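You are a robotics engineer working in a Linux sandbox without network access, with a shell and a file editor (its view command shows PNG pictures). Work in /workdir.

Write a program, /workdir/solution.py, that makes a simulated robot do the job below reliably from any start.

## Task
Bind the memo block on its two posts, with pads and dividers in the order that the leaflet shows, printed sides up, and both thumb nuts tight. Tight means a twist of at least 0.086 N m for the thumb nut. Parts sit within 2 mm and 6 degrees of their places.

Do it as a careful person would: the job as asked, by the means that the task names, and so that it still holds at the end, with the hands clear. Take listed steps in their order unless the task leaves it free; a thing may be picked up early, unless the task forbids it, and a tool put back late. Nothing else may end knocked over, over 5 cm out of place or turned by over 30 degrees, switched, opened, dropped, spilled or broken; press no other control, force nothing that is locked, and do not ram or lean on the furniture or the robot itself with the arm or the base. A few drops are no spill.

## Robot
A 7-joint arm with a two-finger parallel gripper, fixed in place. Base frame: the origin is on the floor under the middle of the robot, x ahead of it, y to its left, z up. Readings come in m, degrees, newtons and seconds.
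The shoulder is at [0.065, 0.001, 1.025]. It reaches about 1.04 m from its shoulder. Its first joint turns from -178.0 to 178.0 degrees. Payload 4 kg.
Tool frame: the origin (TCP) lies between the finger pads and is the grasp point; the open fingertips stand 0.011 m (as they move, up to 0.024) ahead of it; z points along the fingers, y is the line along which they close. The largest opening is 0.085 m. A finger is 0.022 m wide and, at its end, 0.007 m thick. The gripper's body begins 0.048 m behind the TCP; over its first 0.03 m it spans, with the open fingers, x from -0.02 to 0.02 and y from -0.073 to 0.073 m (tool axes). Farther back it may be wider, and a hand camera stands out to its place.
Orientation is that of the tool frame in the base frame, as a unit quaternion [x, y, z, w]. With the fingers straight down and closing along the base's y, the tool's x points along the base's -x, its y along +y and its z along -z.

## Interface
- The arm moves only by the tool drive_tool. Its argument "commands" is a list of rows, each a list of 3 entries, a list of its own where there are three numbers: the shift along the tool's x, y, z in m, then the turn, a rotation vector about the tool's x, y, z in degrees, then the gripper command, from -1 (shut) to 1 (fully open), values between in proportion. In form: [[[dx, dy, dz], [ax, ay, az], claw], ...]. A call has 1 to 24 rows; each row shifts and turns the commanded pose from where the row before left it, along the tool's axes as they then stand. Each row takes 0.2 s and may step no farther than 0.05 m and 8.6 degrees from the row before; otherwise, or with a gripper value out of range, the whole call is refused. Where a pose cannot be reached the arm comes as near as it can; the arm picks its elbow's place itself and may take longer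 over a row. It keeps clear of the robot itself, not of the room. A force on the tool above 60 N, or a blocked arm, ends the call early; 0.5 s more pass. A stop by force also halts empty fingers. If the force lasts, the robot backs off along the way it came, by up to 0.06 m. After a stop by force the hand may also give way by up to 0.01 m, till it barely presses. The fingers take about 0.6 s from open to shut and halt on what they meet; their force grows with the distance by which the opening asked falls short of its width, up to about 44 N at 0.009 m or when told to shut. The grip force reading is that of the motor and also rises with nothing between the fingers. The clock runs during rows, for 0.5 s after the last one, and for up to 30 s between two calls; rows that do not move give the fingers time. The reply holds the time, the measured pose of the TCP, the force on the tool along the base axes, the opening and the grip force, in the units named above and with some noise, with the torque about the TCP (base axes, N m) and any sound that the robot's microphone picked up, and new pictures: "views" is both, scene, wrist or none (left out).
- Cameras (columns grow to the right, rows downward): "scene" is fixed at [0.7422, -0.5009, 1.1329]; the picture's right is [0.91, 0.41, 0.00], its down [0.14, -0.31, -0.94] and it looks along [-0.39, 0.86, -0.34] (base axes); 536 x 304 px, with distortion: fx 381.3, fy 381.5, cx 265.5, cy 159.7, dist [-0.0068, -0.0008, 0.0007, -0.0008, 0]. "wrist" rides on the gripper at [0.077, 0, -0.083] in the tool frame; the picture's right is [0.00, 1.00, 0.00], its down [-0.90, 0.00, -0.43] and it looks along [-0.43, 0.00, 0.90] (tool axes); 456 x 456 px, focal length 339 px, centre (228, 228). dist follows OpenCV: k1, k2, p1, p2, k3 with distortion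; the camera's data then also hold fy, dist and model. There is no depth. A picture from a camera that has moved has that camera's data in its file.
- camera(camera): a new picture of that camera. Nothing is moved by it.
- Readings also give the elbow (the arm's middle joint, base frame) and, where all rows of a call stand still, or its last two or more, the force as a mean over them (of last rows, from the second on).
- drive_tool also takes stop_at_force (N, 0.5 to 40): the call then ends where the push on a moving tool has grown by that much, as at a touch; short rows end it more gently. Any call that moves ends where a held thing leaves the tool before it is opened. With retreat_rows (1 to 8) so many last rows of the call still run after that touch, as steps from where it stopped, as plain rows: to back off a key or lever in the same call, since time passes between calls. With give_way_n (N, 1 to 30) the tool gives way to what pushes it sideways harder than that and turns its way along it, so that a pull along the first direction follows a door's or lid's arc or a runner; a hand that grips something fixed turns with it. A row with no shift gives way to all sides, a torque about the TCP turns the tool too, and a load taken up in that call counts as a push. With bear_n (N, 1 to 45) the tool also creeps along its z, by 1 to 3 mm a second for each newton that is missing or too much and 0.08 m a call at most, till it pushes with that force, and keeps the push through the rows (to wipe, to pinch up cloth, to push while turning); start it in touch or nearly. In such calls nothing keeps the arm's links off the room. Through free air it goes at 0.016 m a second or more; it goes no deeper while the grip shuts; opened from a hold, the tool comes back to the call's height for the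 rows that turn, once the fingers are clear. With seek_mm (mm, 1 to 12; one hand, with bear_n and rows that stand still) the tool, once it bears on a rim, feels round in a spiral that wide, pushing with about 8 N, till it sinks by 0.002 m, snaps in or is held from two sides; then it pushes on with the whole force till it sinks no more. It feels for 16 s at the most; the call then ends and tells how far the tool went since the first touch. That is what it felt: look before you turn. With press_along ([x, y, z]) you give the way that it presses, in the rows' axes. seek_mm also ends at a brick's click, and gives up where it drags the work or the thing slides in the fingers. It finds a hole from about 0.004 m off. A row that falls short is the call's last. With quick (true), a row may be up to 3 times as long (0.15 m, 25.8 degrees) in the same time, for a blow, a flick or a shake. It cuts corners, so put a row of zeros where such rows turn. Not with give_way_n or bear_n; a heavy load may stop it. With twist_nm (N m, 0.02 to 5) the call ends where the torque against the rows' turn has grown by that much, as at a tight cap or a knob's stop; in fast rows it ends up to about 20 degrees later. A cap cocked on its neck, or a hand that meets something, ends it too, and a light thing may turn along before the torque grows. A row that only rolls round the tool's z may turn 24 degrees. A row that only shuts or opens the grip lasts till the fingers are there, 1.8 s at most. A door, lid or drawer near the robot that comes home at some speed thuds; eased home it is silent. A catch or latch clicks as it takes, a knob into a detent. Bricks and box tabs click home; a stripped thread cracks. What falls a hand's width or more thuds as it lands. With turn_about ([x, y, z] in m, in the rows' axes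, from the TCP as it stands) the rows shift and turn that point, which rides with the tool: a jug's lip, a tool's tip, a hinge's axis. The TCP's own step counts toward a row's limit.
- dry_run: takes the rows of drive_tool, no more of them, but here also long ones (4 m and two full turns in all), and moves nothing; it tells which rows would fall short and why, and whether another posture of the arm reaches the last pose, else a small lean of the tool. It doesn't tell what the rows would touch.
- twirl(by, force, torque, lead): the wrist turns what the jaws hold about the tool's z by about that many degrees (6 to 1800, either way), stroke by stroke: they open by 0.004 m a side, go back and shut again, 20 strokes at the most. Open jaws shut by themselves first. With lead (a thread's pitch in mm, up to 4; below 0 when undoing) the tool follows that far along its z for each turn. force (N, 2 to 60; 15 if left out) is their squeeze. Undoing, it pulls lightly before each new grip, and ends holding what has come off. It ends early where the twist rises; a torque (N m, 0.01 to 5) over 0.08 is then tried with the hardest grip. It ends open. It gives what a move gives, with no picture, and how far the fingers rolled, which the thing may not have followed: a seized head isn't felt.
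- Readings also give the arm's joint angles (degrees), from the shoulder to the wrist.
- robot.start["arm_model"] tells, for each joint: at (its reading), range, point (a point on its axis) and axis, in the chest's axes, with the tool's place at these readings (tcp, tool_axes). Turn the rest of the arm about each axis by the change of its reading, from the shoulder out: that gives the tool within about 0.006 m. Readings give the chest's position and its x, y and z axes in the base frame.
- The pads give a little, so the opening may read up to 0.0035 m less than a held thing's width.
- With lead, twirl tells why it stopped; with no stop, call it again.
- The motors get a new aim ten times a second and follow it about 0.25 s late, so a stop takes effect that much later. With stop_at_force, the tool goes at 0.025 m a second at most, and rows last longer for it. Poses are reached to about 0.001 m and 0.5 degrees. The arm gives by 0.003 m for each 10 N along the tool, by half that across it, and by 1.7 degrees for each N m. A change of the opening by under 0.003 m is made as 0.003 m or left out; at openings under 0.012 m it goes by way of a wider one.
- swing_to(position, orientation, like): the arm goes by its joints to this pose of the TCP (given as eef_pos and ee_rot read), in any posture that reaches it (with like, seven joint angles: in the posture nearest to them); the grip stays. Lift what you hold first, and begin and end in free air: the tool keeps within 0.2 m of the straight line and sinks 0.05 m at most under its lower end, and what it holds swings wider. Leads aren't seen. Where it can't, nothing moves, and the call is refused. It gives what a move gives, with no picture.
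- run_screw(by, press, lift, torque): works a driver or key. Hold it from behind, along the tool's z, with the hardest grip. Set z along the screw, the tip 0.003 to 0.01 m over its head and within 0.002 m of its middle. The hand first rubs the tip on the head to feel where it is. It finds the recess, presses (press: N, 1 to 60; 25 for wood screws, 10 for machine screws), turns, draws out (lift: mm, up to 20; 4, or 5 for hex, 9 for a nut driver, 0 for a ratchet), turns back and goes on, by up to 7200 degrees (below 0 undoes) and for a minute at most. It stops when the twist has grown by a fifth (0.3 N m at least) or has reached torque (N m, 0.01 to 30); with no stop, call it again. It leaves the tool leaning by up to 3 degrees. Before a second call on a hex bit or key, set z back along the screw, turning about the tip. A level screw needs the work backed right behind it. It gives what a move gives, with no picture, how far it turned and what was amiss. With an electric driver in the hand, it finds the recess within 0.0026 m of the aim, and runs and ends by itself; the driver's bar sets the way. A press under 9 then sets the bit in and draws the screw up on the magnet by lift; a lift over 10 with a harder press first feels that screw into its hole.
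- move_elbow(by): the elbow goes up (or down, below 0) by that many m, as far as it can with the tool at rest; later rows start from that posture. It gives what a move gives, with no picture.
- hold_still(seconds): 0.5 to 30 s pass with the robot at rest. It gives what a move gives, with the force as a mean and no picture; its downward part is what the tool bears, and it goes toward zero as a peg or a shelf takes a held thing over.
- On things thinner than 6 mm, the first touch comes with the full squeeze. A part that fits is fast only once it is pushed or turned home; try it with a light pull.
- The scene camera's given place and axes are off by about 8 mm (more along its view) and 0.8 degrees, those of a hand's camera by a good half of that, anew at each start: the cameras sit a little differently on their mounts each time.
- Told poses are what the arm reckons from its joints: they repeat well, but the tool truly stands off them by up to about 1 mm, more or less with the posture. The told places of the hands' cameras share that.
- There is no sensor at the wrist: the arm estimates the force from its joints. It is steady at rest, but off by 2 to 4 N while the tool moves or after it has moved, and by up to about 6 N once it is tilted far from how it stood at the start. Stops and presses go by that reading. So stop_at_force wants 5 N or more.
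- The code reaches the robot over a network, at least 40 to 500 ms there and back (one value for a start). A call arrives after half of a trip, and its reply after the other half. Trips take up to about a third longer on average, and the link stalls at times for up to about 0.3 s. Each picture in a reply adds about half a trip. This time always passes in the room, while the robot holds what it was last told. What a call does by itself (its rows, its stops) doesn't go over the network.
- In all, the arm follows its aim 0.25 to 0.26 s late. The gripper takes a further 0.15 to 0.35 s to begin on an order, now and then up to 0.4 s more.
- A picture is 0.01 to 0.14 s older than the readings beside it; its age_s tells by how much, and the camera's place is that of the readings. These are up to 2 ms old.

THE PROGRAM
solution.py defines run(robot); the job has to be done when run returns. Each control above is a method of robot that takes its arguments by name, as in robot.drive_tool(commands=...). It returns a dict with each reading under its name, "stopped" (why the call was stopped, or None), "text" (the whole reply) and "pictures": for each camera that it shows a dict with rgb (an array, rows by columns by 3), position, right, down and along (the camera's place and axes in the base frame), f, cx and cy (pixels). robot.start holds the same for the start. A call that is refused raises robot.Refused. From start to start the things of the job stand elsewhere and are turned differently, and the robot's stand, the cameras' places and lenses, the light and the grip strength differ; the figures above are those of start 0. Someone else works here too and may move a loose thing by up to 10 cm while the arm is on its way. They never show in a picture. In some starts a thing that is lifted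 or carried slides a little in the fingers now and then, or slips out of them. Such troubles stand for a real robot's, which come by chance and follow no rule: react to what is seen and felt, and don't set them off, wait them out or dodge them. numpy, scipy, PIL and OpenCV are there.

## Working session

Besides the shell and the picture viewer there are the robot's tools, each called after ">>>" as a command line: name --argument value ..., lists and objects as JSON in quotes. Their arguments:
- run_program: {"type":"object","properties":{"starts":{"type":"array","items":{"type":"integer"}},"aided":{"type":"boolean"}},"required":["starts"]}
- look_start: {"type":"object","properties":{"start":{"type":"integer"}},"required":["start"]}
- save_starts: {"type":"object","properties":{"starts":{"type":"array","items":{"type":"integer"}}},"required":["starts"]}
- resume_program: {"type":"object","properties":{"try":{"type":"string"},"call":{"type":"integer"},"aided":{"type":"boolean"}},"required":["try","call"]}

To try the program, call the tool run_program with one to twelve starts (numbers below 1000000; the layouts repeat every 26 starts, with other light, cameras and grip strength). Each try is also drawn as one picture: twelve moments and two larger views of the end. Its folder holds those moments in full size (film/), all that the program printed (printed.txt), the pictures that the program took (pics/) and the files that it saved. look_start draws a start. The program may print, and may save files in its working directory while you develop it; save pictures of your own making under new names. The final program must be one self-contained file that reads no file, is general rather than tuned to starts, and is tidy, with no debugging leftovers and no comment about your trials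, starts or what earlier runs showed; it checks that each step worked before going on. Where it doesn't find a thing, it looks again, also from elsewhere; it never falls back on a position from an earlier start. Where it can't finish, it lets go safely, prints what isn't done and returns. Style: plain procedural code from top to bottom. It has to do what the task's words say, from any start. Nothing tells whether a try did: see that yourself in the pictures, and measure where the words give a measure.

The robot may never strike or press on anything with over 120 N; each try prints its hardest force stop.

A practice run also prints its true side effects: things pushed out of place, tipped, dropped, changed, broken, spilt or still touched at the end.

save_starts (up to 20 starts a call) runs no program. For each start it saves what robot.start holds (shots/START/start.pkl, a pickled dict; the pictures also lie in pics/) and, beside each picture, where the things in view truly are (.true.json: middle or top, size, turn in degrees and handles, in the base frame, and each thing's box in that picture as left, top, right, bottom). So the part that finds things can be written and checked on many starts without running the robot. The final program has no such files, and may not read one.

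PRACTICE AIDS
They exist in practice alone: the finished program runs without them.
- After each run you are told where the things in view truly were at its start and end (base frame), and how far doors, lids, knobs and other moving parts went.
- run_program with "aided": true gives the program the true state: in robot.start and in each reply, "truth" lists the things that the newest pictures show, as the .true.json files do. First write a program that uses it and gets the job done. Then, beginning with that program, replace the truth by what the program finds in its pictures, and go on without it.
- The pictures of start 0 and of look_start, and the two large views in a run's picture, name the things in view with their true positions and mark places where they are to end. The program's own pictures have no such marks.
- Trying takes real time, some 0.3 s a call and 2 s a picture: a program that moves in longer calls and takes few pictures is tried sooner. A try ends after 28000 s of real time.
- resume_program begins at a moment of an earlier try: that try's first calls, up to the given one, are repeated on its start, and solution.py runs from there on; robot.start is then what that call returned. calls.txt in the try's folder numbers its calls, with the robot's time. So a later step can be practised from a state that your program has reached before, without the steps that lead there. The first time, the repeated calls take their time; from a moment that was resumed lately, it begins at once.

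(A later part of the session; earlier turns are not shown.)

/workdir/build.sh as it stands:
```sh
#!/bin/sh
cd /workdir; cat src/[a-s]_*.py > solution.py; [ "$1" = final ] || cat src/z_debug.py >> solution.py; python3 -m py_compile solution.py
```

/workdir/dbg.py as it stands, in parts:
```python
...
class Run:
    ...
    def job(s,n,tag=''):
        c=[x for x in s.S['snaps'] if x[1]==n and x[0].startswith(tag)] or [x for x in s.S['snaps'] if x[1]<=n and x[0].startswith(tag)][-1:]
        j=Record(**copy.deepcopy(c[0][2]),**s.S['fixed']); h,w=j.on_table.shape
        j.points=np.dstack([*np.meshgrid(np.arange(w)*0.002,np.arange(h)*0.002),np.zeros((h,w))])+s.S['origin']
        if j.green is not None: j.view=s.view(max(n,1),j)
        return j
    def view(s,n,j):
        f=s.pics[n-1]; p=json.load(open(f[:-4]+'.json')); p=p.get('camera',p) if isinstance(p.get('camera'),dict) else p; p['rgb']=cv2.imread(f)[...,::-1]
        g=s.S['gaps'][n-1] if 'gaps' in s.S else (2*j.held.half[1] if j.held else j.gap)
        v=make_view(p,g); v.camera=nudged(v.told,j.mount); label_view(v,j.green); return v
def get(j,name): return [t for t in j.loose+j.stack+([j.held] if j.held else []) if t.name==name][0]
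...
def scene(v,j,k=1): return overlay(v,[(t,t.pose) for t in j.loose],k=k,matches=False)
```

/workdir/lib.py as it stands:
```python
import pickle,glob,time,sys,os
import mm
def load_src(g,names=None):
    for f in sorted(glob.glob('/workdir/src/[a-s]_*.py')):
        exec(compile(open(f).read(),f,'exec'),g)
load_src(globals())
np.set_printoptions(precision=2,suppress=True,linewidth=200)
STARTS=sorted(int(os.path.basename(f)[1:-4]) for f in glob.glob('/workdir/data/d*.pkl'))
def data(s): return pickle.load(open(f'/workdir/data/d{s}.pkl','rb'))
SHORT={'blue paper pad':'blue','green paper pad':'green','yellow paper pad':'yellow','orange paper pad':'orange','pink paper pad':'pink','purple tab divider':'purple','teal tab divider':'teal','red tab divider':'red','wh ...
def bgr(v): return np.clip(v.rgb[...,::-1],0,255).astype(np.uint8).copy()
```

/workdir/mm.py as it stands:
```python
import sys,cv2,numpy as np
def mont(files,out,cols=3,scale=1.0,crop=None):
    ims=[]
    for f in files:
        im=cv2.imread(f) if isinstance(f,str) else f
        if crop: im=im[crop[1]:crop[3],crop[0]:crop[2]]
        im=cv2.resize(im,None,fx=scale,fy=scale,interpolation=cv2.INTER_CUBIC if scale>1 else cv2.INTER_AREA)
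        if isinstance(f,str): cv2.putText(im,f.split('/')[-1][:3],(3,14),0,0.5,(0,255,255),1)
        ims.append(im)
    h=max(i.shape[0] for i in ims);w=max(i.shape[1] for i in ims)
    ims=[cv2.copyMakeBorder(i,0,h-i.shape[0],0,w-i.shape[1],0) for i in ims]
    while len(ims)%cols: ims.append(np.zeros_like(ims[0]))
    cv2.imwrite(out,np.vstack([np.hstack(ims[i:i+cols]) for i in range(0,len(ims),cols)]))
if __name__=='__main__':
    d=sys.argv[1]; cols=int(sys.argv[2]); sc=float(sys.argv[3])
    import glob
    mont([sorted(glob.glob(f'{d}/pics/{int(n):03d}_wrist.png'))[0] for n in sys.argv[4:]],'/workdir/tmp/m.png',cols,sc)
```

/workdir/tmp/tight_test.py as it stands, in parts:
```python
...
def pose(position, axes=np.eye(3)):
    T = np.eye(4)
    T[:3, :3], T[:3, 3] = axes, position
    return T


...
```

```bash
cd /workdir && ./build.sh && grep -c "b64decode" solution.py
```

```text
0
```

>>> run_program --starts '[125,131,132,133,136,139,140,141,142,143,144,145]'

```text
start 125: the program ran to its end; ended at 1486 s after 697 calls; force stops 0; side effects: none; picture: runs/039_start125/film.png
truly, at the start (base frame, m): memo block base middle [0.409, 0.401, 0.773], turned 117.0 degrees; blue paper pad middle [0.135, 0.448, 0.757], turned -119.0 degrees; purple tab divider middle [0.642, 0.247, 0.754], turned -41.0 degrees; green paper pad middle [0.238, 0.351, 0.751], turned 158.0 degrees; teal tab divider middle [0.304, 0.571, 0.754], turned -45.0 degrees; yellow paper pad middle [0.671, 0.056, 0.755], turned 4.0 degrees; red tab divider middle [0.175, 0.441, 0.754], turned -45.0 degrees; orange paper pad middle [0.313, 0.574, 0.757], turned 131.0 degrees; white tab divider middle [0.755, 0.148, 0.754], turned -41.0 degrees; pink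 paper pad middle [0.009, 0.616, 0.75], turned 171.0 degrees; floral memo cover middle [0.751, 0.247, 0.745], turned -29.0 degrees; brass binding strip middle [0.635, 0.013, 0.754], turned -41.0 degrees; thumb nut middle [0.498, 0.091, 0.752], turned -75.0 degrees; thumb nut middle [0.384, 0.225, 0.746], turned 159.0 degrees; pad board middle [0.189, 0.562, 0.746], turned -45.0 degrees
truly, at the end (base frame, m): memo block base middle [0.408, 0.4, 0.773], turned 116.0 degrees; blue paper pad middle [0.406, 0.399, 0.768], turned 116.0 degrees; purple tab divider middle [0.41, 0.401, 0.771], turned 116.0 degrees; green paper pad middle [0.406, 0.399, 0.774], turned 116.0 degrees; teal tab divider middle [0.41, 0.401, 0.777], turned 116.0 degrees; yellow paper pad middle [0.406, 0.399, 0.78], turned 116.0 degrees; red tab divider middle [0.409, 0.401, 0.783], turned 117.0 degrees; orange paper pad middle [0.406, 0.398, 0.786], turned 116.0 degrees; white tab divider middle [0.41, 0.4, 0.789], turned 116.0 degrees; pink paper pad middle [0.405, 0.399, 0.792], turned 116.0 degrees; floral memo cover middle [0.406, 0.398, 0.796], turned 116.0 degrees; brass binding strip middle [0.39, 0.392, 0.798], turned 116.0 degrees; thumb nut middle [0.375, 0.424, 0.806], turned -69.0 degrees; thumb nut middle [0.406, 0.359, 0.806], turned 157.0 degrees; memo block leaflet middle [0.613, 0.528, 0.873], turned -47.0 degrees
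stack 11 nuts 2 views 124 cpu 85

start 131: the program ran to its end; ended at 1227 s after 659 calls; force stops 0; side effects: none; picture: runs/039_start131/film.png
truly, at the start (base frame, m): memo block base middle [0.453, 0.47, 0.773], turned 84.0 degrees; blue paper pad middle [0.334, 0.578, 0.755], turned -45.0 degrees; purple tab divider middle [0.695, 0.31, 0.754], turned -42.0 degrees; green paper pad middle [0.087, 0.645, 0.75], turned -57.0 degrees; teal tab divider middle [0.397, 0.64, 0.754], turned -45.0 degrees; yellow paper pad middle [0.566, 0.366, 0.742], turned -75.0 degrees; red tab divider middle [0.267, 0.51, 0.754], turned -45.0 degrees; orange paper pad middle [0.33, 0.779, 0.75], turned -11.0 degrees; white tab divider middle [0.807, 0.21, 0.754], turned -42.0 degrees; pink paper pad middle [0.221, 0.554, 0.757], turned 99.0 degrees; floral memo cover middle [0.792, 0.055, 0.749], turned 142.0 degrees; brass binding strip middle [0.688, 0.076, 0.754], turned -42.0 degrees; thumb nut middle [0.592, 0.094, 0.748], turned 3.0 degrees; thumb nut middle [0.466, 0.301, 0.746], turned 152.0 degrees; pad board middle [0.281, 0.631, 0.746], turned -45.0 degrees
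truly, at the end (base frame, m): memo block base middle [0.452, 0.471, 0.773], turned 84.0 degrees; blue paper pad middle [0.45, 0.471, 0.768], turned 85.0 degrees; purple tab divider middle [0.454, 0.471, 0.771], turned 85.0 degrees; green paper pad middle [0.45, 0.471, 0.774], turned 84.0 degrees; teal tab divider middle [0.454, 0.47, 0.777], turned 84.0 degrees; yellow paper pad middle [0.45, 0.471, 0.78], turned 85.0 degrees; red tab divider middle [0.454, 0.47, 0.783], turned 84.0 degrees; orange paper pad middle [0.45, 0.47, 0.786], turned 84.0 degrees; white tab divider middle [0.454, 0.471, 0.789], turned 84.0 degrees; pink paper pad middle [0.45, 0.47, 0.792], turned 84.0 degrees; floral memo cover middle [0.45, 0.47, 0.796], turned 84.0 degrees; brass binding strip middle [0.434, 0.472, 0.798], turned 84.0 degrees; thumb nut middle [0.437, 0.508, 0.806], turned -4.0 degrees; thumb nut middle [0.429, 0.437, 0.806], turned 126.0 degrees
stack 11 nuts 2 views 110 cpu 70

start 132: the program ran to its end; ended at 1561 s after 868 calls; force stops 0; side effects: none; picture: runs/039_start132/film.png
truly, at the start (base frame, m): memo block base middle [0.403, 0.354, 0.773], turned 68.0 degrees; blue paper pad middle [0.289, 0.397, 0.745], turned -129.0 degrees; purple tab divider middle [0.64, 0.255, 0.754], turned -45.0 degrees; green paper pad middle [0.151, 0.465, 0.757], turned -91.0 degrees; teal tab divider middle [0.326, 0.569, 0.754], turned -45.0 degrees; yellow paper pad middle [0.706, -0.013, 0.751], turned 169.0 degrees; red tab divider middle [0.196, 0.439, 0.754], turned -45.0 degrees; orange paper pad middle [0.27, 0.685, 0.751], turned -141.0 degrees; white tab divider middle [0.746, 0.149, 0.754], turned -45.0 degrees; pink paper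 pad middle [0.051, 0.612, 0.752], turned 98.0 degrees; floral memo cover middle [0.815, 0.131, 0.754], turned -153.0 degrees; brass binding strip middle [0.618, 0.022, 0.754], turned -45.0 degrees; thumb nut middle [0.403, 0.154, 0.746], turned 1.0 degrees; thumb nut middle [0.441, 0.232, 0.746], turned 124.0 degrees; pad board middle [0.211, 0.56, 0.746], turned -45.0 degrees
truly, at the end (base frame, m): memo block base middle [0.402, 0.355, 0.773], turned 69.0 degrees; blue paper pad middle [0.4, 0.355, 0.768], turned 69.0 degrees; purple tab divider middle [0.403, 0.353, 0.771], turned 69.0 degrees; green paper pad middle [0.399, 0.355, 0.774], turned 69.0 degrees; teal tab divider middle [0.403, 0.353, 0.777], turned 69.0 degrees; yellow paper pad middle [0.4, 0.355, 0.78], turned 69.0 degrees; red tab divider middle [0.403, 0.354, 0.783], turned 68.0 degrees; orange paper pad middle [0.4, 0.356, 0.786], turned 69.0 degrees; white tab divider middle [0.404, 0.354, 0.789], turned 68.0 degrees; pink paper pad middle [0.399, 0.356, 0.792], turned 69.0 degrees; floral memo cover middle [0.4, 0.356, 0.796], turned 69.0 degrees; brass binding strip middle [0.384, 0.361, 0.798], turned 69.0 degrees; thumb nut middle [0.397, 0.395, 0.806], turned 0.0 degrees; thumb nut middle [0.371, 0.328, 0.806], turned 113.0 degrees; memo block leaflet middle [0.563, 0.569, 0.873], turned -46.0 degrees
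stack 11 nuts 2 views 149 cpu 104

start 133: the program ran to its end; ended at 1303 s after 732 calls; force stops 0; side effects: none; picture: runs/039_start133/film.png
truly, at the start (base frame, m): memo block base middle [0.359, 0.461, 0.773], turned -15.0 degrees; blue paper pad middle [0.051, 0.624, 0.753], turned 57.0 degrees; purple tab divider middle [0.564, 0.312, 0.754], turned -41.0 degrees; green paper pad middle [-0.011, 0.737, 0.746], turned 55.0 degrees; teal tab divider middle [0.253, 0.653, 0.754], turned -46.0 degrees; yellow paper pad middle [0.72, 0.248, 0.753], turned 17.0 degrees; red tab divider middle [0.122, 0.524, 0.754], turned -46.0 degrees; orange paper pad middle [0.184, 0.792, 0.75], turned -87.0 degrees; white tab divider middle [0.677, 0.214, 0.754], turned -41.0 degrees; pink paper pad middle [0.105, 0.457, 0.746], turned 132.0 degrees; floral memo cover middle [0.546, 0.093, 0.756], turned 72.0 degrees; brass binding strip middle [0.559, 0.078, 0.754], turned -41.0 degrees; thumb nut middle [0.419, 0.317, 0.746], turned -107.0 degrees; thumb nut middle [0.253, 0.392, 0.746], turned 178.0 degrees; memo block leaflet middle [0.509, 0.635, 0.873], turned -45.0 degrees; cover board middle [0.563, 0.196, 0.746], turned -41.0 degrees
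truly, at the end (base frame, m): memo block base middle [0.357, 0.465, 0.773], turned -14.0 degrees; blue paper pad middle [0.358, 0.467, 0.768], turned -14.0 degrees; purple tab divider middle [0.356, 0.463, 0.771], turned -14.0 degrees; green paper pad middle [0.357, 0.467, 0.774], turned -14.0 degrees; teal tab divider middle [0.356, 0.463, 0.777], turned -14.0 degrees; yellow paper pad middle [0.357, 0.467, 0.78], turned -14.0 degrees; red tab divider middle [0.356, 0.463, 0.783], turned -14.0 degrees; orange paper pad middle [0.357, 0.467, 0.786], turned -14.0 degrees; white tab divider middle [0.356, 0.463, 0.789], turned -14.0 degrees; pink paper pad middle [0.356, 0.467, 0.792], turned -14.0 degrees; floral memo cover middle [0.357, 0.467, 0.796], turned -15.0 degrees; brass binding strip middle [0.361, 0.483, 0.798], turned -15.0 degrees; thumb nut middle [0.326, 0.492, 0.806], turned -117.0 degrees; thumb nut middle [0.433, 0.553, 0.746], turned 12.0 degrees
Not done: nut
stack 11 nuts 1 views 138 cpu 73

start 136: the program ran to its end; ended at 1528 s after 758 calls; force stops 0; side effects: none; picture: runs/039_start136/film.png
truly, at the start (base frame, m): memo block base middle [0.466, 0.306, 0.773], turned 178.0 degrees; blue paper pad middle [0.075, 0.486, 0.746], turned 130.0 degrees; purple tab divider middle [0.715, 0.181, 0.754], turned -47.0 degrees; green paper pad middle [0.2, 0.546, 0.753], turned 69.0 degrees; teal tab divider middle [0.397, 0.499, 0.754], turned -45.0 degrees; yellow paper pad middle [0.646, 0.207, 0.755], turned 30.0 degrees; red tab divider middle [0.267, 0.368, 0.754], turned -45.0 degrees; orange paper pad middle [0.293, 0.607, 0.755], turned -45.0 degrees; white tab divider middle [0.817, 0.071, 0.754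], turned -47.0 degrees; pink paper pad middle [0.385, 0.661, 0.742], turned 132.0 degrees; floral memo cover middle [0.851, 0.002, 0.752], turned -162.0 degrees; brass binding strip middle [0.685, -0.052, 0.754], turned -47.0 degrees; thumb nut middle [0.477, 0.153, 0.746], turned -173.0 degrees; thumb nut middle [0.734, -0.048, 0.752], turned -56.0 degrees; pad board middle [0.281, 0.489, 0.746], turned -45.0 degrees
truly, at the end (base frame, m): memo block base middle [0.466, 0.304, 0.773], turned 178.0 degrees; blue paper pad middle [0.466, 0.302, 0.768], turned 178.0 degrees; purple tab divider middle [0.466, 0.306, 0.771], turned 178.0 degrees; green paper pad middle [0.466, 0.302, 0.774], turned 179.0 degrees; teal tab divider middle [0.466, 0.306, 0.777], turned 178.0 degrees; yellow paper pad middle [0.465, 0.302, 0.78], turned 178.0 degrees; red tab divider middle [0.466, 0.306, 0.783], turned 179.0 degrees; orange paper pad middle [0.465, 0.302, 0.786], turned 178.0 degrees; white tab divider middle [0.466, 0.306, 0.789], turned 178.0 degrees; pink paper pad middle [0.466, 0.302, 0.792], turned 178.0 degrees; floral memo cover middle [0.466, 0.302, 0.796], turned 178.0 degrees; brass binding strip middle [0.465, 0.285, 0.798], turned -2.0 degrees; thumb nut middle [0.501, 0.284, 0.806], turned 166.0 degrees; thumb nut middle [0.429, 0.286, 0.806], turned -100.0 degrees
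stack 11 nuts 2 views 129 cpu 86

start 139: the program ran to its end; ended at 1242 s after 639 calls; force stops 0; side effects: none; picture: runs/039_start139/film.png
truly, at the start (base frame, m): memo block base middle [0.458, 0.417, 0.773], turned 8.0 degrees; blue paper pad middle [0.276, 0.738, 0.747], turned -161.0 degrees; purple tab divider middle [0.64, 0.326, 0.754], turned -45.0 degrees; green paper pad middle [0.027, 0.62, 0.752], turned 150.0 degrees; teal tab divider middle [0.33, 0.593, 0.754], turned -49.0 degrees; yellow paper pad middle [0.781, 0.36, 0.742], turned 95.0 degrees; red tab divider middle [0.192, 0.472, 0.754], turned -49.0 degrees; orange paper pad middle [0.21, 0.467, 0.757], turned 135.0 degrees; white tab divider middle [0.746, 0.22, 0.754], turned -45.0 degrees; pink paper pad middle [0.141, 0.662, 0.754], turned -36.0 degrees; floral memo cover middle [0.567, 0.312, 0.753], turned 143.0 degrees; brass binding strip middle [0.619, 0.093, 0.754], turned -45.0 degrees; thumb nut middle [0.571, 0.046, 0.746], turned -124.0 degrees; thumb nut middle [0.396, 0.301, 0.746], turned -5.0 degrees; cover board middle [0.631, 0.211, 0.746], turned -45.0 degrees
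truly, at the end (base frame, m): memo block base middle [0.459, 0.419, 0.773], turned 8.0 degrees; blue paper pad middle [0.458, 0.422, 0.768], turned 8.0 degrees; purple tab divider middle [0.46, 0.418, 0.771], turned 8.0 degrees; green paper pad middle [0.458, 0.422, 0.774], turned 8.0 degrees; teal tab divider middle [0.459, 0.418, 0.777], turned 8.0 degrees; yellow paper pad middle [0.458, 0.421, 0.78], turned 8.0 degrees; red tab divider middle [0.46, 0.417, 0.783], turned 8.0 degrees; orange paper pad middle [0.459, 0.422, 0.786], turned 8.0 degrees; white tab divider middle [0.459, 0.417, 0.789], turned 8.0 degrees; pink paper pad middle [0.459, 0.422, 0.792], turned 8.0 degrees; floral memo cover middle [0.459, 0.422, 0.796], turned 8.0 degrees; brass binding strip middle [0.456, 0.439, 0.798], turned 8.0 degrees; thumb nut middle [0.421, 0.433, 0.806], turned -112.0 degrees; thumb nut middle [0.492, 0.443, 0.806], turned -34.0 degrees
stack 11 nuts 2 views 106 cpu 69

start 140: the program ran to its end; ended at 1654 s after 642 calls; force stops 0; side effects: none; picture: runs/039_start140/film.png
truly, at the start (base frame, m): memo block base middle [0.442, 0.414, 0.773], turned -34.0 degrees; blue paper pad middle [0.3, 0.54, 0.757], turned 73.0 degrees; purple tab divider middle [0.603, 0.285, 0.754], turned -42.0 degrees; green paper pad middle [0.22, 0.37, 0.75], turned 167.0 degrees; teal tab divider middle [0.309, 0.588, 0.754], turned -42.0 degrees; yellow paper pad middle [0.717, 0.125, 0.756], turned 27.0 degrees; red tab divider middle [0.187, 0.45, 0.754], turned -42.0 degrees; orange paper pad middle [0.283, 0.677, 0.753], turned 39.0 degrees; white tab divider middle [0.714, 0.185, 0.754], turned -42.0 degrees; pink paper pad middle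 [0.029, 0.601, 0.752], turned 2.0 degrees; floral memo cover middle [0.636, -0.007, 0.753], turned -102.0 degrees; brass binding strip middle [0.594, 0.051, 0.754], turned -42.0 degrees; thumb nut middle [0.374, 0.308, 0.746], turned -112.0 degrees; thumb nut middle [0.308, 0.307, 0.746], turned -20.0 degrees; memo block leaflet middle [0.573, 0.562, 0.873], turned -45.0 degrees; cover board middle [0.6, 0.169, 0.746], turned -42.0 degrees
truly, at the end (base frame, m): memo block base middle [0.444, 0.418, 0.773], turned -34.0 degrees; blue paper pad middle [0.445, 0.419, 0.768], turned -34.0 degrees; purple tab divider middle [0.443, 0.416, 0.771], turned -34.0 degrees; green paper pad middle [0.446, 0.419, 0.774], turned -34.0 degrees; teal tab divider middle [0.443, 0.416, 0.777], turned -34.0 degrees; yellow paper pad middle [0.444, 0.419, 0.78], turned -34.0 degrees; red tab divider middle [0.443, 0.416, 0.783], turned -34.0 degrees; orange paper pad middle [0.445, 0.42, 0.786], turned -34.0 degrees; white tab divider middle [0.442, 0.416, 0.789], turned -34.0 degrees; pink paper pad middle [0.444, 0.42, 0.792], turned -34.0 degrees; floral memo cover middle [0.444, 0.419, 0.796], turned -34.0 degrees; brass binding strip middle [0.455, 0.433, 0.798], turned -35.0 degrees; thumb nut middle [0.425, 0.454, 0.806], turned -138.0 degrees; thumb nut middle [0.484, 0.413, 0.806], turned -69.0 degrees; memo block leaflet middle [0.573, 0.562, 0.873], turned -45.0 degrees
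stack 11 nuts 2 views 106 cpu 66

start 141: the program ran to its end; ended at 1586 s after 798 calls; force stops 0; side effects: none; picture: runs/039_start141/film.png
truly, at the start (base frame, m): memo block base middle [0.586, 0.048, 0.773], turned -146.0 degrees; blue paper pad middle [0.398, 0.246, 0.757], turned 27.0 degrees; purple tab divider middle [0.622, -0.154, 0.754], turned -91.0 degrees; green paper pad middle [0.419, 0.479, 0.751], turned 94.0 degrees; teal tab divider middle [0.602, 0.236, 0.754], turned -100.0 degrees; yellow paper pad middle [0.433, 0.001, 0.742], turned 60.0 degrees; red tab divider middle [0.421, 0.267, 0.754], turned -99.0 degrees; orange paper pad middle [0.592, 0.217, 0.757], turned 52.0 degrees; white tab divider middle [0.619, -0.304, 0.754], turned -91.0 degrees; pink paper pad middle [0.559, 0.455, 0.754], turned 74.0 degrees; floral memo cover middle [0.574, -0.13, 0.753], turned 29.0 degrees; brass binding strip middle [0.439, -0.301, 0.754], turned -91.0 degrees; thumb nut middle [0.445, -0.102, 0.752], turned -135.0 degrees; memo block leaflet middle [0.809, 0.009, 0.873], turned -89.0 degrees; cover board middle [0.533, -0.228, 0.746], turned -91.0 degrees
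truly, at the end (base frame, m): memo block base middle [0.587, 0.046, 0.773], turned -147.0 degrees; blue paper pad middle [0.587, 0.044, 0.768], turned -147.0 degrees; purple tab divider middle [0.585, 0.048, 0.771], turned -147.0 degrees; green paper pad middle [0.589, 0.045, 0.774], turned -147.0 degrees; teal tab divider middle [0.586, 0.047, 0.777], turned -147.0 degrees; yellow paper pad middle [0.588, 0.044, 0.78], turned -147.0 degrees; red tab divider middle [0.586, 0.048, 0.783], turned -147.0 degrees; orange paper pad middle [0.588, 0.044, 0.786], turned -147.0 degrees; white tab divider middle [0.586, 0.048, 0.789], turned -147.0 degrees; pink paper pad middle [0.588, 0.045, 0.792], turned -147.0 degrees; floral memo cover middle [0.588, 0.044, 0.796], turned -147.0 degrees; brass binding strip middle [0.598, 0.031, 0.798], turned 33.0 degrees; thumb nut middle [0.627, 0.05, 0.806], turned 65.0 degrees; thumb nut middle [0.567, 0.011, 0.806], turned -139.0 degrees; cover board middle [0.533, -0.228, 0.746], turned -91.0 degrees; memo block leaflet middle [0.809, 0.009, 0.873], turned -89.0 degrees
stack 11 nuts 2 views 134 cpu 79

start 142: the program ran to its end; ended at 1453 s after 695 calls; force stops 0; side effects: none; picture: runs/039_start142/film.png
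truly, at the start (base frame, m): memo block base middle [0.555, 0.416, 0.773], turned -24.0 degrees; blue paper pad middle [0.345, 0.845, 0.742], turned 110.0 degrees; purple tab divider middle [0.711, 0.326, 0.754], turned -45.0 degrees; green paper pad middle [0.089, 0.676, 0.752], turned 160.0 degrees; teal tab divider middle [0.376, 0.636, 0.754], turned -49.0 degrees; yellow paper pad middle [0.793, 0.296, 0.754], turned 123.0 degrees; red tab divider middle [0.238, 0.515, 0.754], turned -49.0 degrees; orange paper pad middle [0.459, 0.537, 0.742], turned -168.0 degrees; white tab divider middle [0.816, 0.22, 0.754], turned -46.0 degrees; pink paper pad middle [0.328, 0.459, 0.751], turned 145.0 degrees; floral memo cover middle [0.778, 0.028, 0.745], turned -160.0 degrees; brass binding strip middle [0.689, 0.092, 0.754], turned -45.0 degrees; thumb nut middle [0.515, 0.202, 0.75], turned 30.0 degrees; thumb nut middle [0.492, 0.267, 0.746], turned 98.0 degrees; pad board middle [0.26, 0.634, 0.746], turned -49.0 degrees
truly, at the end (base frame, m): memo block base middle [0.556, 0.417, 0.773], turned -24.0 degrees; purple tab divider middle [0.555, 0.415, 0.771], turned -24.0 degrees; green paper pad middle [0.557, 0.419, 0.774], turned -24.0 degrees; teal tab divider middle [0.555, 0.416, 0.777], turned -24.0 degrees; yellow paper pad middle [0.557, 0.419, 0.78], turned -24.0 degrees; red tab divider middle [0.556, 0.416, 0.783], turned -24.0 degrees; orange paper pad middle [0.557, 0.418, 0.786], turned -24.0 degrees; white tab divider middle [0.555, 0.416, 0.789], turned -24.0 degrees; pink paper pad middle [0.557, 0.419, 0.792], turned -24.0 degrees; floral memo cover middle [0.557, 0.419, 0.796], turned -24.0 degrees; brass binding strip middle [0.564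, 0.434, 0.798], turned -23.0 degrees; thumb nut middle [0.597, 0.42, 0.806], turned 11.0 degrees; thumb nut middle [0.531, 0.449, 0.806], turned 83.0 degrees
stack 11 nuts 2 views 119 cpu 84

start 143: the program ran to its end; ended at 1587 s after 719 calls; force stops 0; side effects: none; picture: runs/039_start143/film.png
truly, at the start (base frame, m): memo block base middle [0.375, 0.452, 0.773], turned 115.0 degrees; blue paper pad middle [0.209, 0.722, 0.752], turned -108.0 degrees; purple tab divider middle [0.569, 0.326, 0.754], turned -45.0 degrees; green paper pad middle [-0.005, 0.572, 0.753], turned 39.0 degrees; teal tab divider middle [0.229, 0.626, 0.754], turned -48.0 degrees; yellow paper pad middle [0.553, 0.109, 0.756], turned -74.0 degrees; red tab divider middle [0.093, 0.502, 0.754], turned -48.0 degrees; orange paper pad middle [0.124, 0.815, 0.75], turned 29.0 degrees; white tab divider middle [0.675, 0.22, 0.754], turned -45.0 degrees; pink paper pad middle [0.063, 0.677, 0.755], turned -48.0 degrees; floral memo cover middle [0.524, 0.278, 0.752], turned 46.0 degrees; thumb nut middle [0.448, 0.091, 0.746], turned 103.0 degrees; thumb nut middle [0.279, 0.408, 0.746], turned 98.0 degrees; pad board middle [0.113, 0.622, 0.746], turned -48.0 degrees
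truly, at the end (base frame, m): memo block base middle [0.373, 0.451, 0.773], turned 115.0 degrees; blue paper pad middle [0.372, 0.45, 0.768], turned 115.0 degrees; purple tab divider middle [0.375, 0.452, 0.771], turned 115.0 degrees; green paper pad middle [0.371, 0.45, 0.774], turned 115.0 degrees; teal tab divider middle [0.375, 0.452, 0.777], turned 115.0 degrees; yellow paper pad middle [0.372, 0.45, 0.78], turned 115.0 degrees; red tab divider middle [0.375, 0.452, 0.783], turned 115.0 degrees; orange paper pad middle [0.371, 0.45, 0.786], turned 115.0 degrees; white tab divider middle [0.375, 0.452, 0.789], turned 115.0 degrees; pink paper pad middle [0.372, 0.45, 0.792], turned 115.0 degrees; floral memo cover middle [0.372, 0.45, 0.796], turned 115.0 degrees; brass binding strip middle [0.356, 0.444, 0.798], turned 115.0 degrees; thumb nut middle [0.371, 0.41, 0.806], turned 126.0 degrees; thumb nut middle [0.341, 0.476, 0.806], turned 41.0 degrees
stack 11 nuts 2 views 119 cpu 77

start 144: the program ran to its end; ended at 489 s after 334 calls; force stops 0; side effects: none; picture: runs/039_start144/film.png
truly, at the start (base frame, m): memo block base middle [0.593, 0.428, 0.773], turned -46.0 degrees; blue paper pad middle [0.467, 0.487, 0.742], turned 50.0 degrees; purple tab divider middle [0.764, 0.283, 0.754], turned -46.0 degrees; green paper pad middle [0.151, 0.643, 0.753], turned -126.0 degrees; teal tab divider middle [0.407, 0.575, 0.754], turned -52.0 degrees; yellow paper pad middle [0.523, 0.305, 0.742], turned 38.0 degrees; red tab divider middle [0.261, 0.461, 0.759], turned -52.0 degrees; orange paper pad middle [0.309, 0.773, 0.749], turned 166.0 degrees; white tab divider middle [0.869, 0.175, 0.754], turned -46.0 degrees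; pink paper pad middle [0.22, 0.469, 0.754], turned -141.0 degrees; floral memo cover middle [0.749, 0.03, 0.756], turned -145.0 degrees; brass binding strip middle [0.74, 0.05, 0.754], turned -46.0 degrees; thumb nut middle [0.376, 0.389, 0.746], turned -116.0 degrees; thumb nut middle [0.617, 0.07, 0.746], turned 85.0 degrees
truly, at the end (base frame, m): memo block base middle [0.593, 0.428, 0.773], turned -46.0 degrees; blue paper pad middle [0.594, 0.43, 0.768], turned -46.0 degrees; purple tab divider middle [0.591, 0.427, 0.771], turned -46.0 degrees; green paper pad middle [0.594, 0.43, 0.774], turned -46.0 degrees; teal tab divider middle [0.591, 0.427, 0.777], turned -46.0 degrees; yellow paper pad middle [0.593, 0.429, 0.78], turned -46.0 degrees; red tab divider middle [0.591, 0.426, 0.783], turned -46.0 degrees; orange paper pad middle [0.309, 0.773, 0.749], turned 166.0 degrees; white tab divider middle [0.869, 0.175, 0.754], turned -46.0 degrees; pink paper pad middle [0.173, 0.582, 0.755], turned -52.0 degrees; floral memo cover middle [0.749, 0.03, 0.756], turned -145.0 degrees; brass binding strip middle [0.74, 0.05, 0.754], turned -46.0 degrees; thumb nut middle [0.376, 0.389, 0.746], turned -116.0 degrees; thumb nut middle [0.617, 0.07, 0.746], turned 85.0 degrees
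Not done: orange, white, pink, cover, strip, nut, nut
stack 6 nuts 0 views 78 cpu 76

start 145: the program ran to its end; ended at 1296 s after 644 calls; force stops 0; side effects: none; picture: runs/039_start145/film.png
truly, at the start (base frame, m): memo block base middle [0.37, 0.389, 0.773], turned 14.0 degrees; blue paper pad middle [0.275, 0.303, 0.742], turned 137.0 degrees; purple tab divider middle [0.64, 0.257, 0.754], turned -46.0 degrees; green paper pad middle [0.177, 0.696, 0.755], turned 124.0 degrees; teal tab divider middle [0.326, 0.569, 0.754], turned -44.0 degrees; yellow paper pad middle [0.738, 0.105, 0.754], turned 140.0 degrees; red tab divider middle [0.196, 0.439, 0.754], turned -45.0 degrees; orange paper pad middle [0.282, 0.806, 0.742], turned -140.0 degrees; white tab divider middle [0.745, 0.15, 0.754], turned -46.0 degrees; pink paper pad middle [0.332, 0.664, 0.751], turned 71.0 degrees; floral memo cover middle [0.701, 0.002, 0.75], turned -83.0 degrees; brass binding strip middle [0.617, 0.024, 0.754], turned -46.0 degrees; thumb nut middle [0.481, 0.281, 0.746], turned -110.0 degrees; thumb nut middle [0.42, 0.276, 0.746], turned 163.0 degrees; cover board middle [0.63, 0.142, 0.746], turned -46.0 degrees
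truly, at the end (base frame, m): memo block base middle [0.37, 0.39, 0.773], turned 14.0 degrees; blue paper pad middle [0.37, 0.392, 0.768], turned 15.0 degrees; purple tab divider middle [0.371, 0.389, 0.771], turned 15.0 degrees; green paper pad middle [0.37, 0.393, 0.774], turned 14.0 degrees; teal tab divider middle [0.371, 0.389, 0.777], turned 14.0 degrees; yellow paper pad middle [0.369, 0.393, 0.78], turned 14.0 degrees; red tab divider middle [0.37, 0.389, 0.783], turned 14.0 degrees; orange paper pad middle [0.369, 0.392, 0.786], turned 15.0 degrees; white tab divider middle [0.37, 0.389, 0.789], turned 15.0 degrees; pink paper pad middle [0.37, 0.393, 0.792], turned 14.0 degrees; floral memo cover middle [0.37, 0.393, 0.796], turned 14.0 degrees; brass binding strip middle [0.366, 0.41, 0.798], turned 14.0 degrees; thumb nut middle [0.4, 0.418, 0.806], turned -134.0 degrees; thumb nut middle [0.33, 0.4, 0.806], turned 155.0 degrees; memo block leaflet middle [0.607, 0.526, 0.873], turned -45.0 degrees
stack 11 nuts 2 views 101 cpu 63
```

```bash
cd /workdir; grep -n "pick_up nut" runs/039_start133/log.txt | head -1; awk '/pick_up nut/{f=1} f' runs/039_start133/log.txt | cut -c1-170 | head -120
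```

```text
231:  754 v93  pick_up nut True
  754 v93  pick_up nut True
  758 v94   best_grasp nut -> plan(spin30 lean0 shift0 depth9.5 cost0.0 roll-6 direct) (419.0 317.3 759.3 y5.4 t0.0) sh1.00
  762 v95   best_grasp nut -> plan(spin45 lean0 shift0 depth9.5 cost0.0 roll4 direct) (419.6 317.0 753.3 y0.7 t0.0) sh0.92
  772 v95   feel  -> -0.17m  z767.4
  777 v96   refit_held  -> 0.69m (-0.1 -0.2 15.0 y44.7 t0.3) gap22.0 F19 sh0.73 0.79
  777 v96  pick_up -> True gap22.0 F19
  777 v96  screw_on
  777 v96   hover_over_posts
  777 v96    sighting_pose (329.6 487.5 840.7 y61.1 t0.0) -> (346.2 455.5 844.7 y61.1 t0.0) [ 24. -27.   4.]
  782 v97    refit_held  -> 0.19m (-0.2 -0.1 15.1 y44.7 t0.3) gap22.0 F19 sh0.81 0.85
  782 v97    refit_base  -> True (359.6 461.0 766.2 y-15.5 t0.0)
  785 v98    refit_held  -> 0.00m (-0.2 -0.1 15.1 y44.7 t0.3) gap22.0 F20 sh0.83 0.77
  785 v98   hover_over_posts -> (330.2 489.1 840.8 y61.1 t0.0) 
  796 v98   ease_down (330.2 489.1 840.8 y61.1 t0.0) -> 9.06m of 12.0 miss [ 0.23 -0.04] F[-0.9, -2.7, 3.3]
  796 v98   start_nut -> (330.2 489.1 840.8 y61.1 t0.0) z831.8
  810 v98   twirl None z826.0 910.0 [-1.0, 0.3, -0.1] 
  872 v98   twirl None z823.1 900.0 [0.3, -0.5, -1.9] 
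  944 v98   twirl the twist at the wrist rose to the torque asked for z823.5 229.0 [-1.3, -1.7, -0.6] 
  992 v98   twirl the twist at the wrist rose to the torque asked for z823.0 12.0 [-0.8, 1.0, -0.3] 
 1005 v98   tighten -> True 
 1006 v98  screw_on -> True 
 1006 v98  pick_up nut True
 1010 v99   best_grasp nut -> plan(spin60 lean0 shift0 depth9.5 cost0.0 roll-4 direct) (252.6 391.9 755.2 y0.0 t0.0) sh1.00
 1013 v100  best_grasp nut -> plan(spin60 lean0 shift0 depth9.5 cost0.0 roll-5 direct) (252.9 391.9 753.3 y-1.0 t0.0) sh0.83
 1022 v100  feel  -> 0.30m  z767.9
 1026 v100  SHORT stopped in row 5: the held thing left the tool; the commanded pose is now the measured one want (252.3 391.9 799.7 y58.8 t0.3) at (253.0 391.9 799.4 y58
 1026 v100  set_down
 1028 v100  set_down -> None 
 1028 v100 pick_up -> False gap31.9 F0
 1028 v100 unearth nut
 1028 v100  look_for nut
 1031 v101  look_for -> True 
 1031 v101 unearth -> True 
 1031 v101 pick_up nut True
 1034 v102  best_grasp nut -> plan(spin45 lean0 shift0 depth9.5 cost0.0 roll-13 direct) (296.9 375.9 755.9 y0.0 t0.0) sh1.00
 1038 v103  best_grasp nut -> plan(spin45 lean0 shift0 depth9.5 cost0.0 roll-13 direct) (298.4 377.3 753.3 y-0.4 t0.0) sh1.00
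 1049 v103  feel  -> -0.59m  z766.5
 1054 v104  refit_held  -> 1.64m (-0.4 -0.1 15.3 y44.9 t0.2) gap22.0 F20 sh0.23 0.98
 1054 v104 pick_up -> True gap22.0 F20
 1054 v104 screw_on
 1054 v104  hover_over_posts
 1054 v104   sighting_pose (399.7 470.0 841.0 y54.1 t0.0) -> (352.4 430.2 861.0 y54.1 t0.0) [-35. -51.  20.]
 1058 v105   refit_held  -> 0.30m (-0.5 -0.0 15.5 y44.9 t0.2) gap22.0 F20 sh0.83 0.88
 1058 v105   refit_base  -> True (357.5 463.9 766.2 y-15.7 t0.0)
 1061 v106   refit_held  -> 0.00m (-0.5 -0.0 15.5 y44.9 t0.2) gap22.0 F19 sh0.90 0.92
 1061 v106  hover_over_posts -> (397.7 472.8 841.3 y54.5 t0.0) 
 1073 v106  ease_down (397.7 472.8 841.3 y54.5 t0.0) -> 7.81m of 12.0 miss [-0.03  0.09] F[-0.9, 0.2, 2.4]
 1073 v106  start_nut -> (397.7 472.8 841.3 y54.5 t0.0) z833.5
 1088 v106  twirl the grip shut on nothing z832.6 190.0 [-1.2, -0.3, 0.0] 
 1111 v106  tighten -> False 
 1111 v106  take_off
 1112 v106   set_down
 1115 v106   set_down -> None 
 1115 v106  take_off -> True 
 1115 v106 screw_on -> False 
 1115 v106 unearth nut
 1115 v106  look_for nut
 1118 v107  look_for -> True 
 1118 v107 unearth -> True 
 1118 v107 pick_up nut True
 1121 v108  best_grasp nut -> plan(spin195 lean0 shift0 depth9.5 cost1.2 roll139 direct) (426.1 536.4 757.1 y0.0 t0.0) sh1.00
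 1128 v109  best_grasp nut -> plan(spin195 lean0 shift0 depth9.5 cost1.1 roll137 direct) (425.7 536.1 753.3 y-2.3 t0.0) sh0.98
 1139 v109  feel  -> 1.02m  z768.1
 1144 v110  refit_held  -> 1.74m (-0.1 -0.1 16.0 y-164.9 t0.3) gap21.7 F20 sh0.33 0.85
 1144 v110 pick_up -> True gap21.7 F20
 1144 v110 screw_on
 1144 v110  hover_over_posts
 1144 v110   sighting_pose (397.5 472.4 841.7 y54.5 t0.0) -> (373.1 489.9 861.7 y54.5 t0.0) [-28.  10.  20.]
 1150 v111   refit_held  -> 0.48m (-0.2 -0.0 16.4 y-164.9 t0.3) gap21.7 F19 sh0.79 0.83
 1150 v111   refit_base  -> True (357.0 465.0 766.2 y-15.3 t0.0)
 1152 v112   refit_held  -> 0.00m (-0.2 -0.0 16.4 y-164.9 t0.3) gap21.7 F20 sh0.81 0.83
 1152 v112  hover_over_posts -> (396.9 474.0 842.2 y54.6 t0.0) 
 1167 v112  ease_down (396.9 474.0 842.2 y54.6 t0.0) -> 8.35m of 12.0 miss [-0.17 -0.05] F[-1.5, 1.4, 4.2]
 1167 v112  start_nut -> (396.9 474.0 842.2 y54.6 t0.0) z833.8
 1182 v112  twirl the grip shut on nothing z831.0 190.0 [-0.9, 0.4, 0.3] 
 1204 v112  tighten -> False 
 1204 v112  take_off
 1206 v112   set_down
 1209 v112   set_down -> None 
 1209 v112  take_off -> True 
 1209 v112 screw_on -> False 
 1209 v112 unearth nut
 1209 v112  look_for nut
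 1214 v114   locate_on_block nut -> None sh0.60
 1214 v114   locate_on_block nut -> None sh0.60
 1214 v114   locate_on_block nut -> None sh0.62
 1252 v125  look_for -> False 
 1252 v125  look_for nut
 1260 v127   locate_on_block nut -> None sh0.50
 1260 v127   locate_on_block nut -> None sh0.40
 1260 v127   locate_on_block nut -> None sh0.42
 1299 v138  look_for -> False 
 1299 v138 unearth -> False 
```

```bash
cd /workdir && awk '/pick_up orange/{f=1} f' runs/039_start144/log.txt | cut -c1-200 | head -24
```

```text
  408 v58  pick_up orange True
  414 v59   best_grasp orange -> None (309.4 774.4 750.4 y165.6 t16.2) sh1.00
  414 v59   slide_free orange
  414 v59    plan_slide orange -> None 
  414 v59    plan_slide orange -> None 
  414 v59   slide_free -> False 
  414 v59  pick_up -> False gap62.2 F0
  414 v59  pick_up orange True
  418 v60   best_grasp orange -> None (309.2 774.5 750.3 y165.6 t16.1) sh1.00
  418 v60   slide_free orange
  418 v60    plan_slide orange -> None 
  418 v60    plan_slide orange -> None 
  418 v60   slide_free -> False 
  418 v60  pick_up -> False gap62.2 F0
  418 v60  pick_up orange True
  422 v61   best_grasp orange -> None (309.2 774.5 750.3 y165.6 t16.2) sh1.00
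  422 v61   slide_free orange
  422 v61    plan_slide orange -> None 
  422 v61    plan_slide orange -> None 
  422 v61   slide_free -> False 
  422 v61  pick_up -> False gap62.2 F0
  422 v61  pick_up orange True
  425 v62   best_grasp orange -> None (309.2 774.5 750.4 y165.6 t16.2) sh1.00
  425 v62   slide_free orange
```

```bash
cd /workdir && ls runs | grep -E "start(118|144|14|40|66|92)$"; for f in runs/*_start118/log.txt; do echo $f; awk '/pick_up orange/{f=1} f' $f | cut -c1-200 | head -14; done; python3 - <<'P'
from dbg import *
import mm
r=Run('039_start144'); j=r.job(59,'slide_free'); t=get(j,'orange'); print(t.pose.round(3))
a=scene(r.view(59,j),j)
r=Run('039_start133'); ims=[a]
for n in (105,106,107,111,112,113,114):
    ims.append(cv2.imread(r.pics[n-1]))
mm.mont(ims,'tmp/m.png',4,0.9)
P
```

```text
015_start118
022_start118
023_start118
032_start118
039_start144
runs/022_start118/log.txt
runs/023_start118/log.txt
  558 v56  pick_up orange True
  563 v57   best_grasp orange -> plan(skew28/-12 spin180 lean54 shift-33 depth2.8 cost12.6 roll-72 INDIRECT) (309.5 773.2 749.7 y165.7 t16.3) sh0.99
  571 v58   best_grasp orange -> plan(skew28/-12 spin180 lean54 shift-33 depth2.2 cost13.2 roll-73 INDIRECT) (309.5 773.3 749.8 y165.8 t15.0) sh0.99
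  582 v58   feel  -> 0.25m  z761.9
  589 v59   refit_held  -> 16.88m (-22.6 -7.3 -2.6 y-156.8 t56.1) gap55.3 F23 sh0.12 0.84
  589 v59  pick_up -> True gap55.3 F23
  589 v59  set_down
  589 v59   parking_pose orange -> None 
  592 v59   feel  -> 0.43m  z767.4
  596 v59  set_down -> None 
  596 v59  pick_up orange True
  600 v60   best_grasp orange -> plan(skew20/-8 spin180 lean54 shift0 depth4.2 cost9.3 roll-67 INDIRECT) (311.7 765.6 751.5 y178.6 t16.9) sh0.97
  606 v61   best_grasp orange -> plan(skew20/-8 spin180 lean54 shift0 depth4.4 cost9.3 roll-67 INDIRECT) (311.9 765.8 751.7 y178.6 t17.0) sh0.99
  620 v61   feel  -> 0.68m  z765.3
runs/032_start118/log.txt
  576 v61  pick_up orange True
  583 v62   best_grasp orange -> None (309.3 773.6 749.8 y165.5 t16.2) sh0.97
  583 v62  pick_up -> False gap61.6 F0
  583 v62  pick_up orange True
  588 v63   best_grasp orange -> None (309.7 773.8 750.1 y165.5 t16.1) sh0.98
  588 v63  pick_up -> False gap61.6 F0
  588 v63  pick_up orange True
  593 v64   best_grasp orange -> None (309.6 773.7 749.9 y165.5 t16.1) sh0.98
  593 v64  pick_up -> False gap61.6 F0
  593 v64  pick_up orange True
  597 v65   best_grasp orange -> plan(skew28/-12 spin180 lean54 shift-33 depth2.6 cost12.8 roll-72 INDIRECT) (309.6 773.7 749.8 y165.5 t16.0) sh0.98
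  604 v66   best_grasp orange -> plan(skew28/-12 spin180 lean54 shift-30 depth2.7 cost12.6 roll-73 INDIRECT) (309.6 773.7 750.1 y165.5 t15.7) sh0.98
  619 v66   feel  -> 0.08m  z761.7
  623 v66   SHORT stopped in row 1: the held thing left the tool; the commanded pose is now the measured one want (325.3 763.5 762.0 y17.4 t52.3) at (326.7 766.4 768.1 y16.3 t53.0) [93.3, 86.7, 31.4, 
[[-0.97 -0.24  0.07  0.31]
 [ 0.25 -0.93  0.27  0.77]
 [-0.    0.28  0.96  0.75]
 [ 0.    0.    0.    1.  ]]
```

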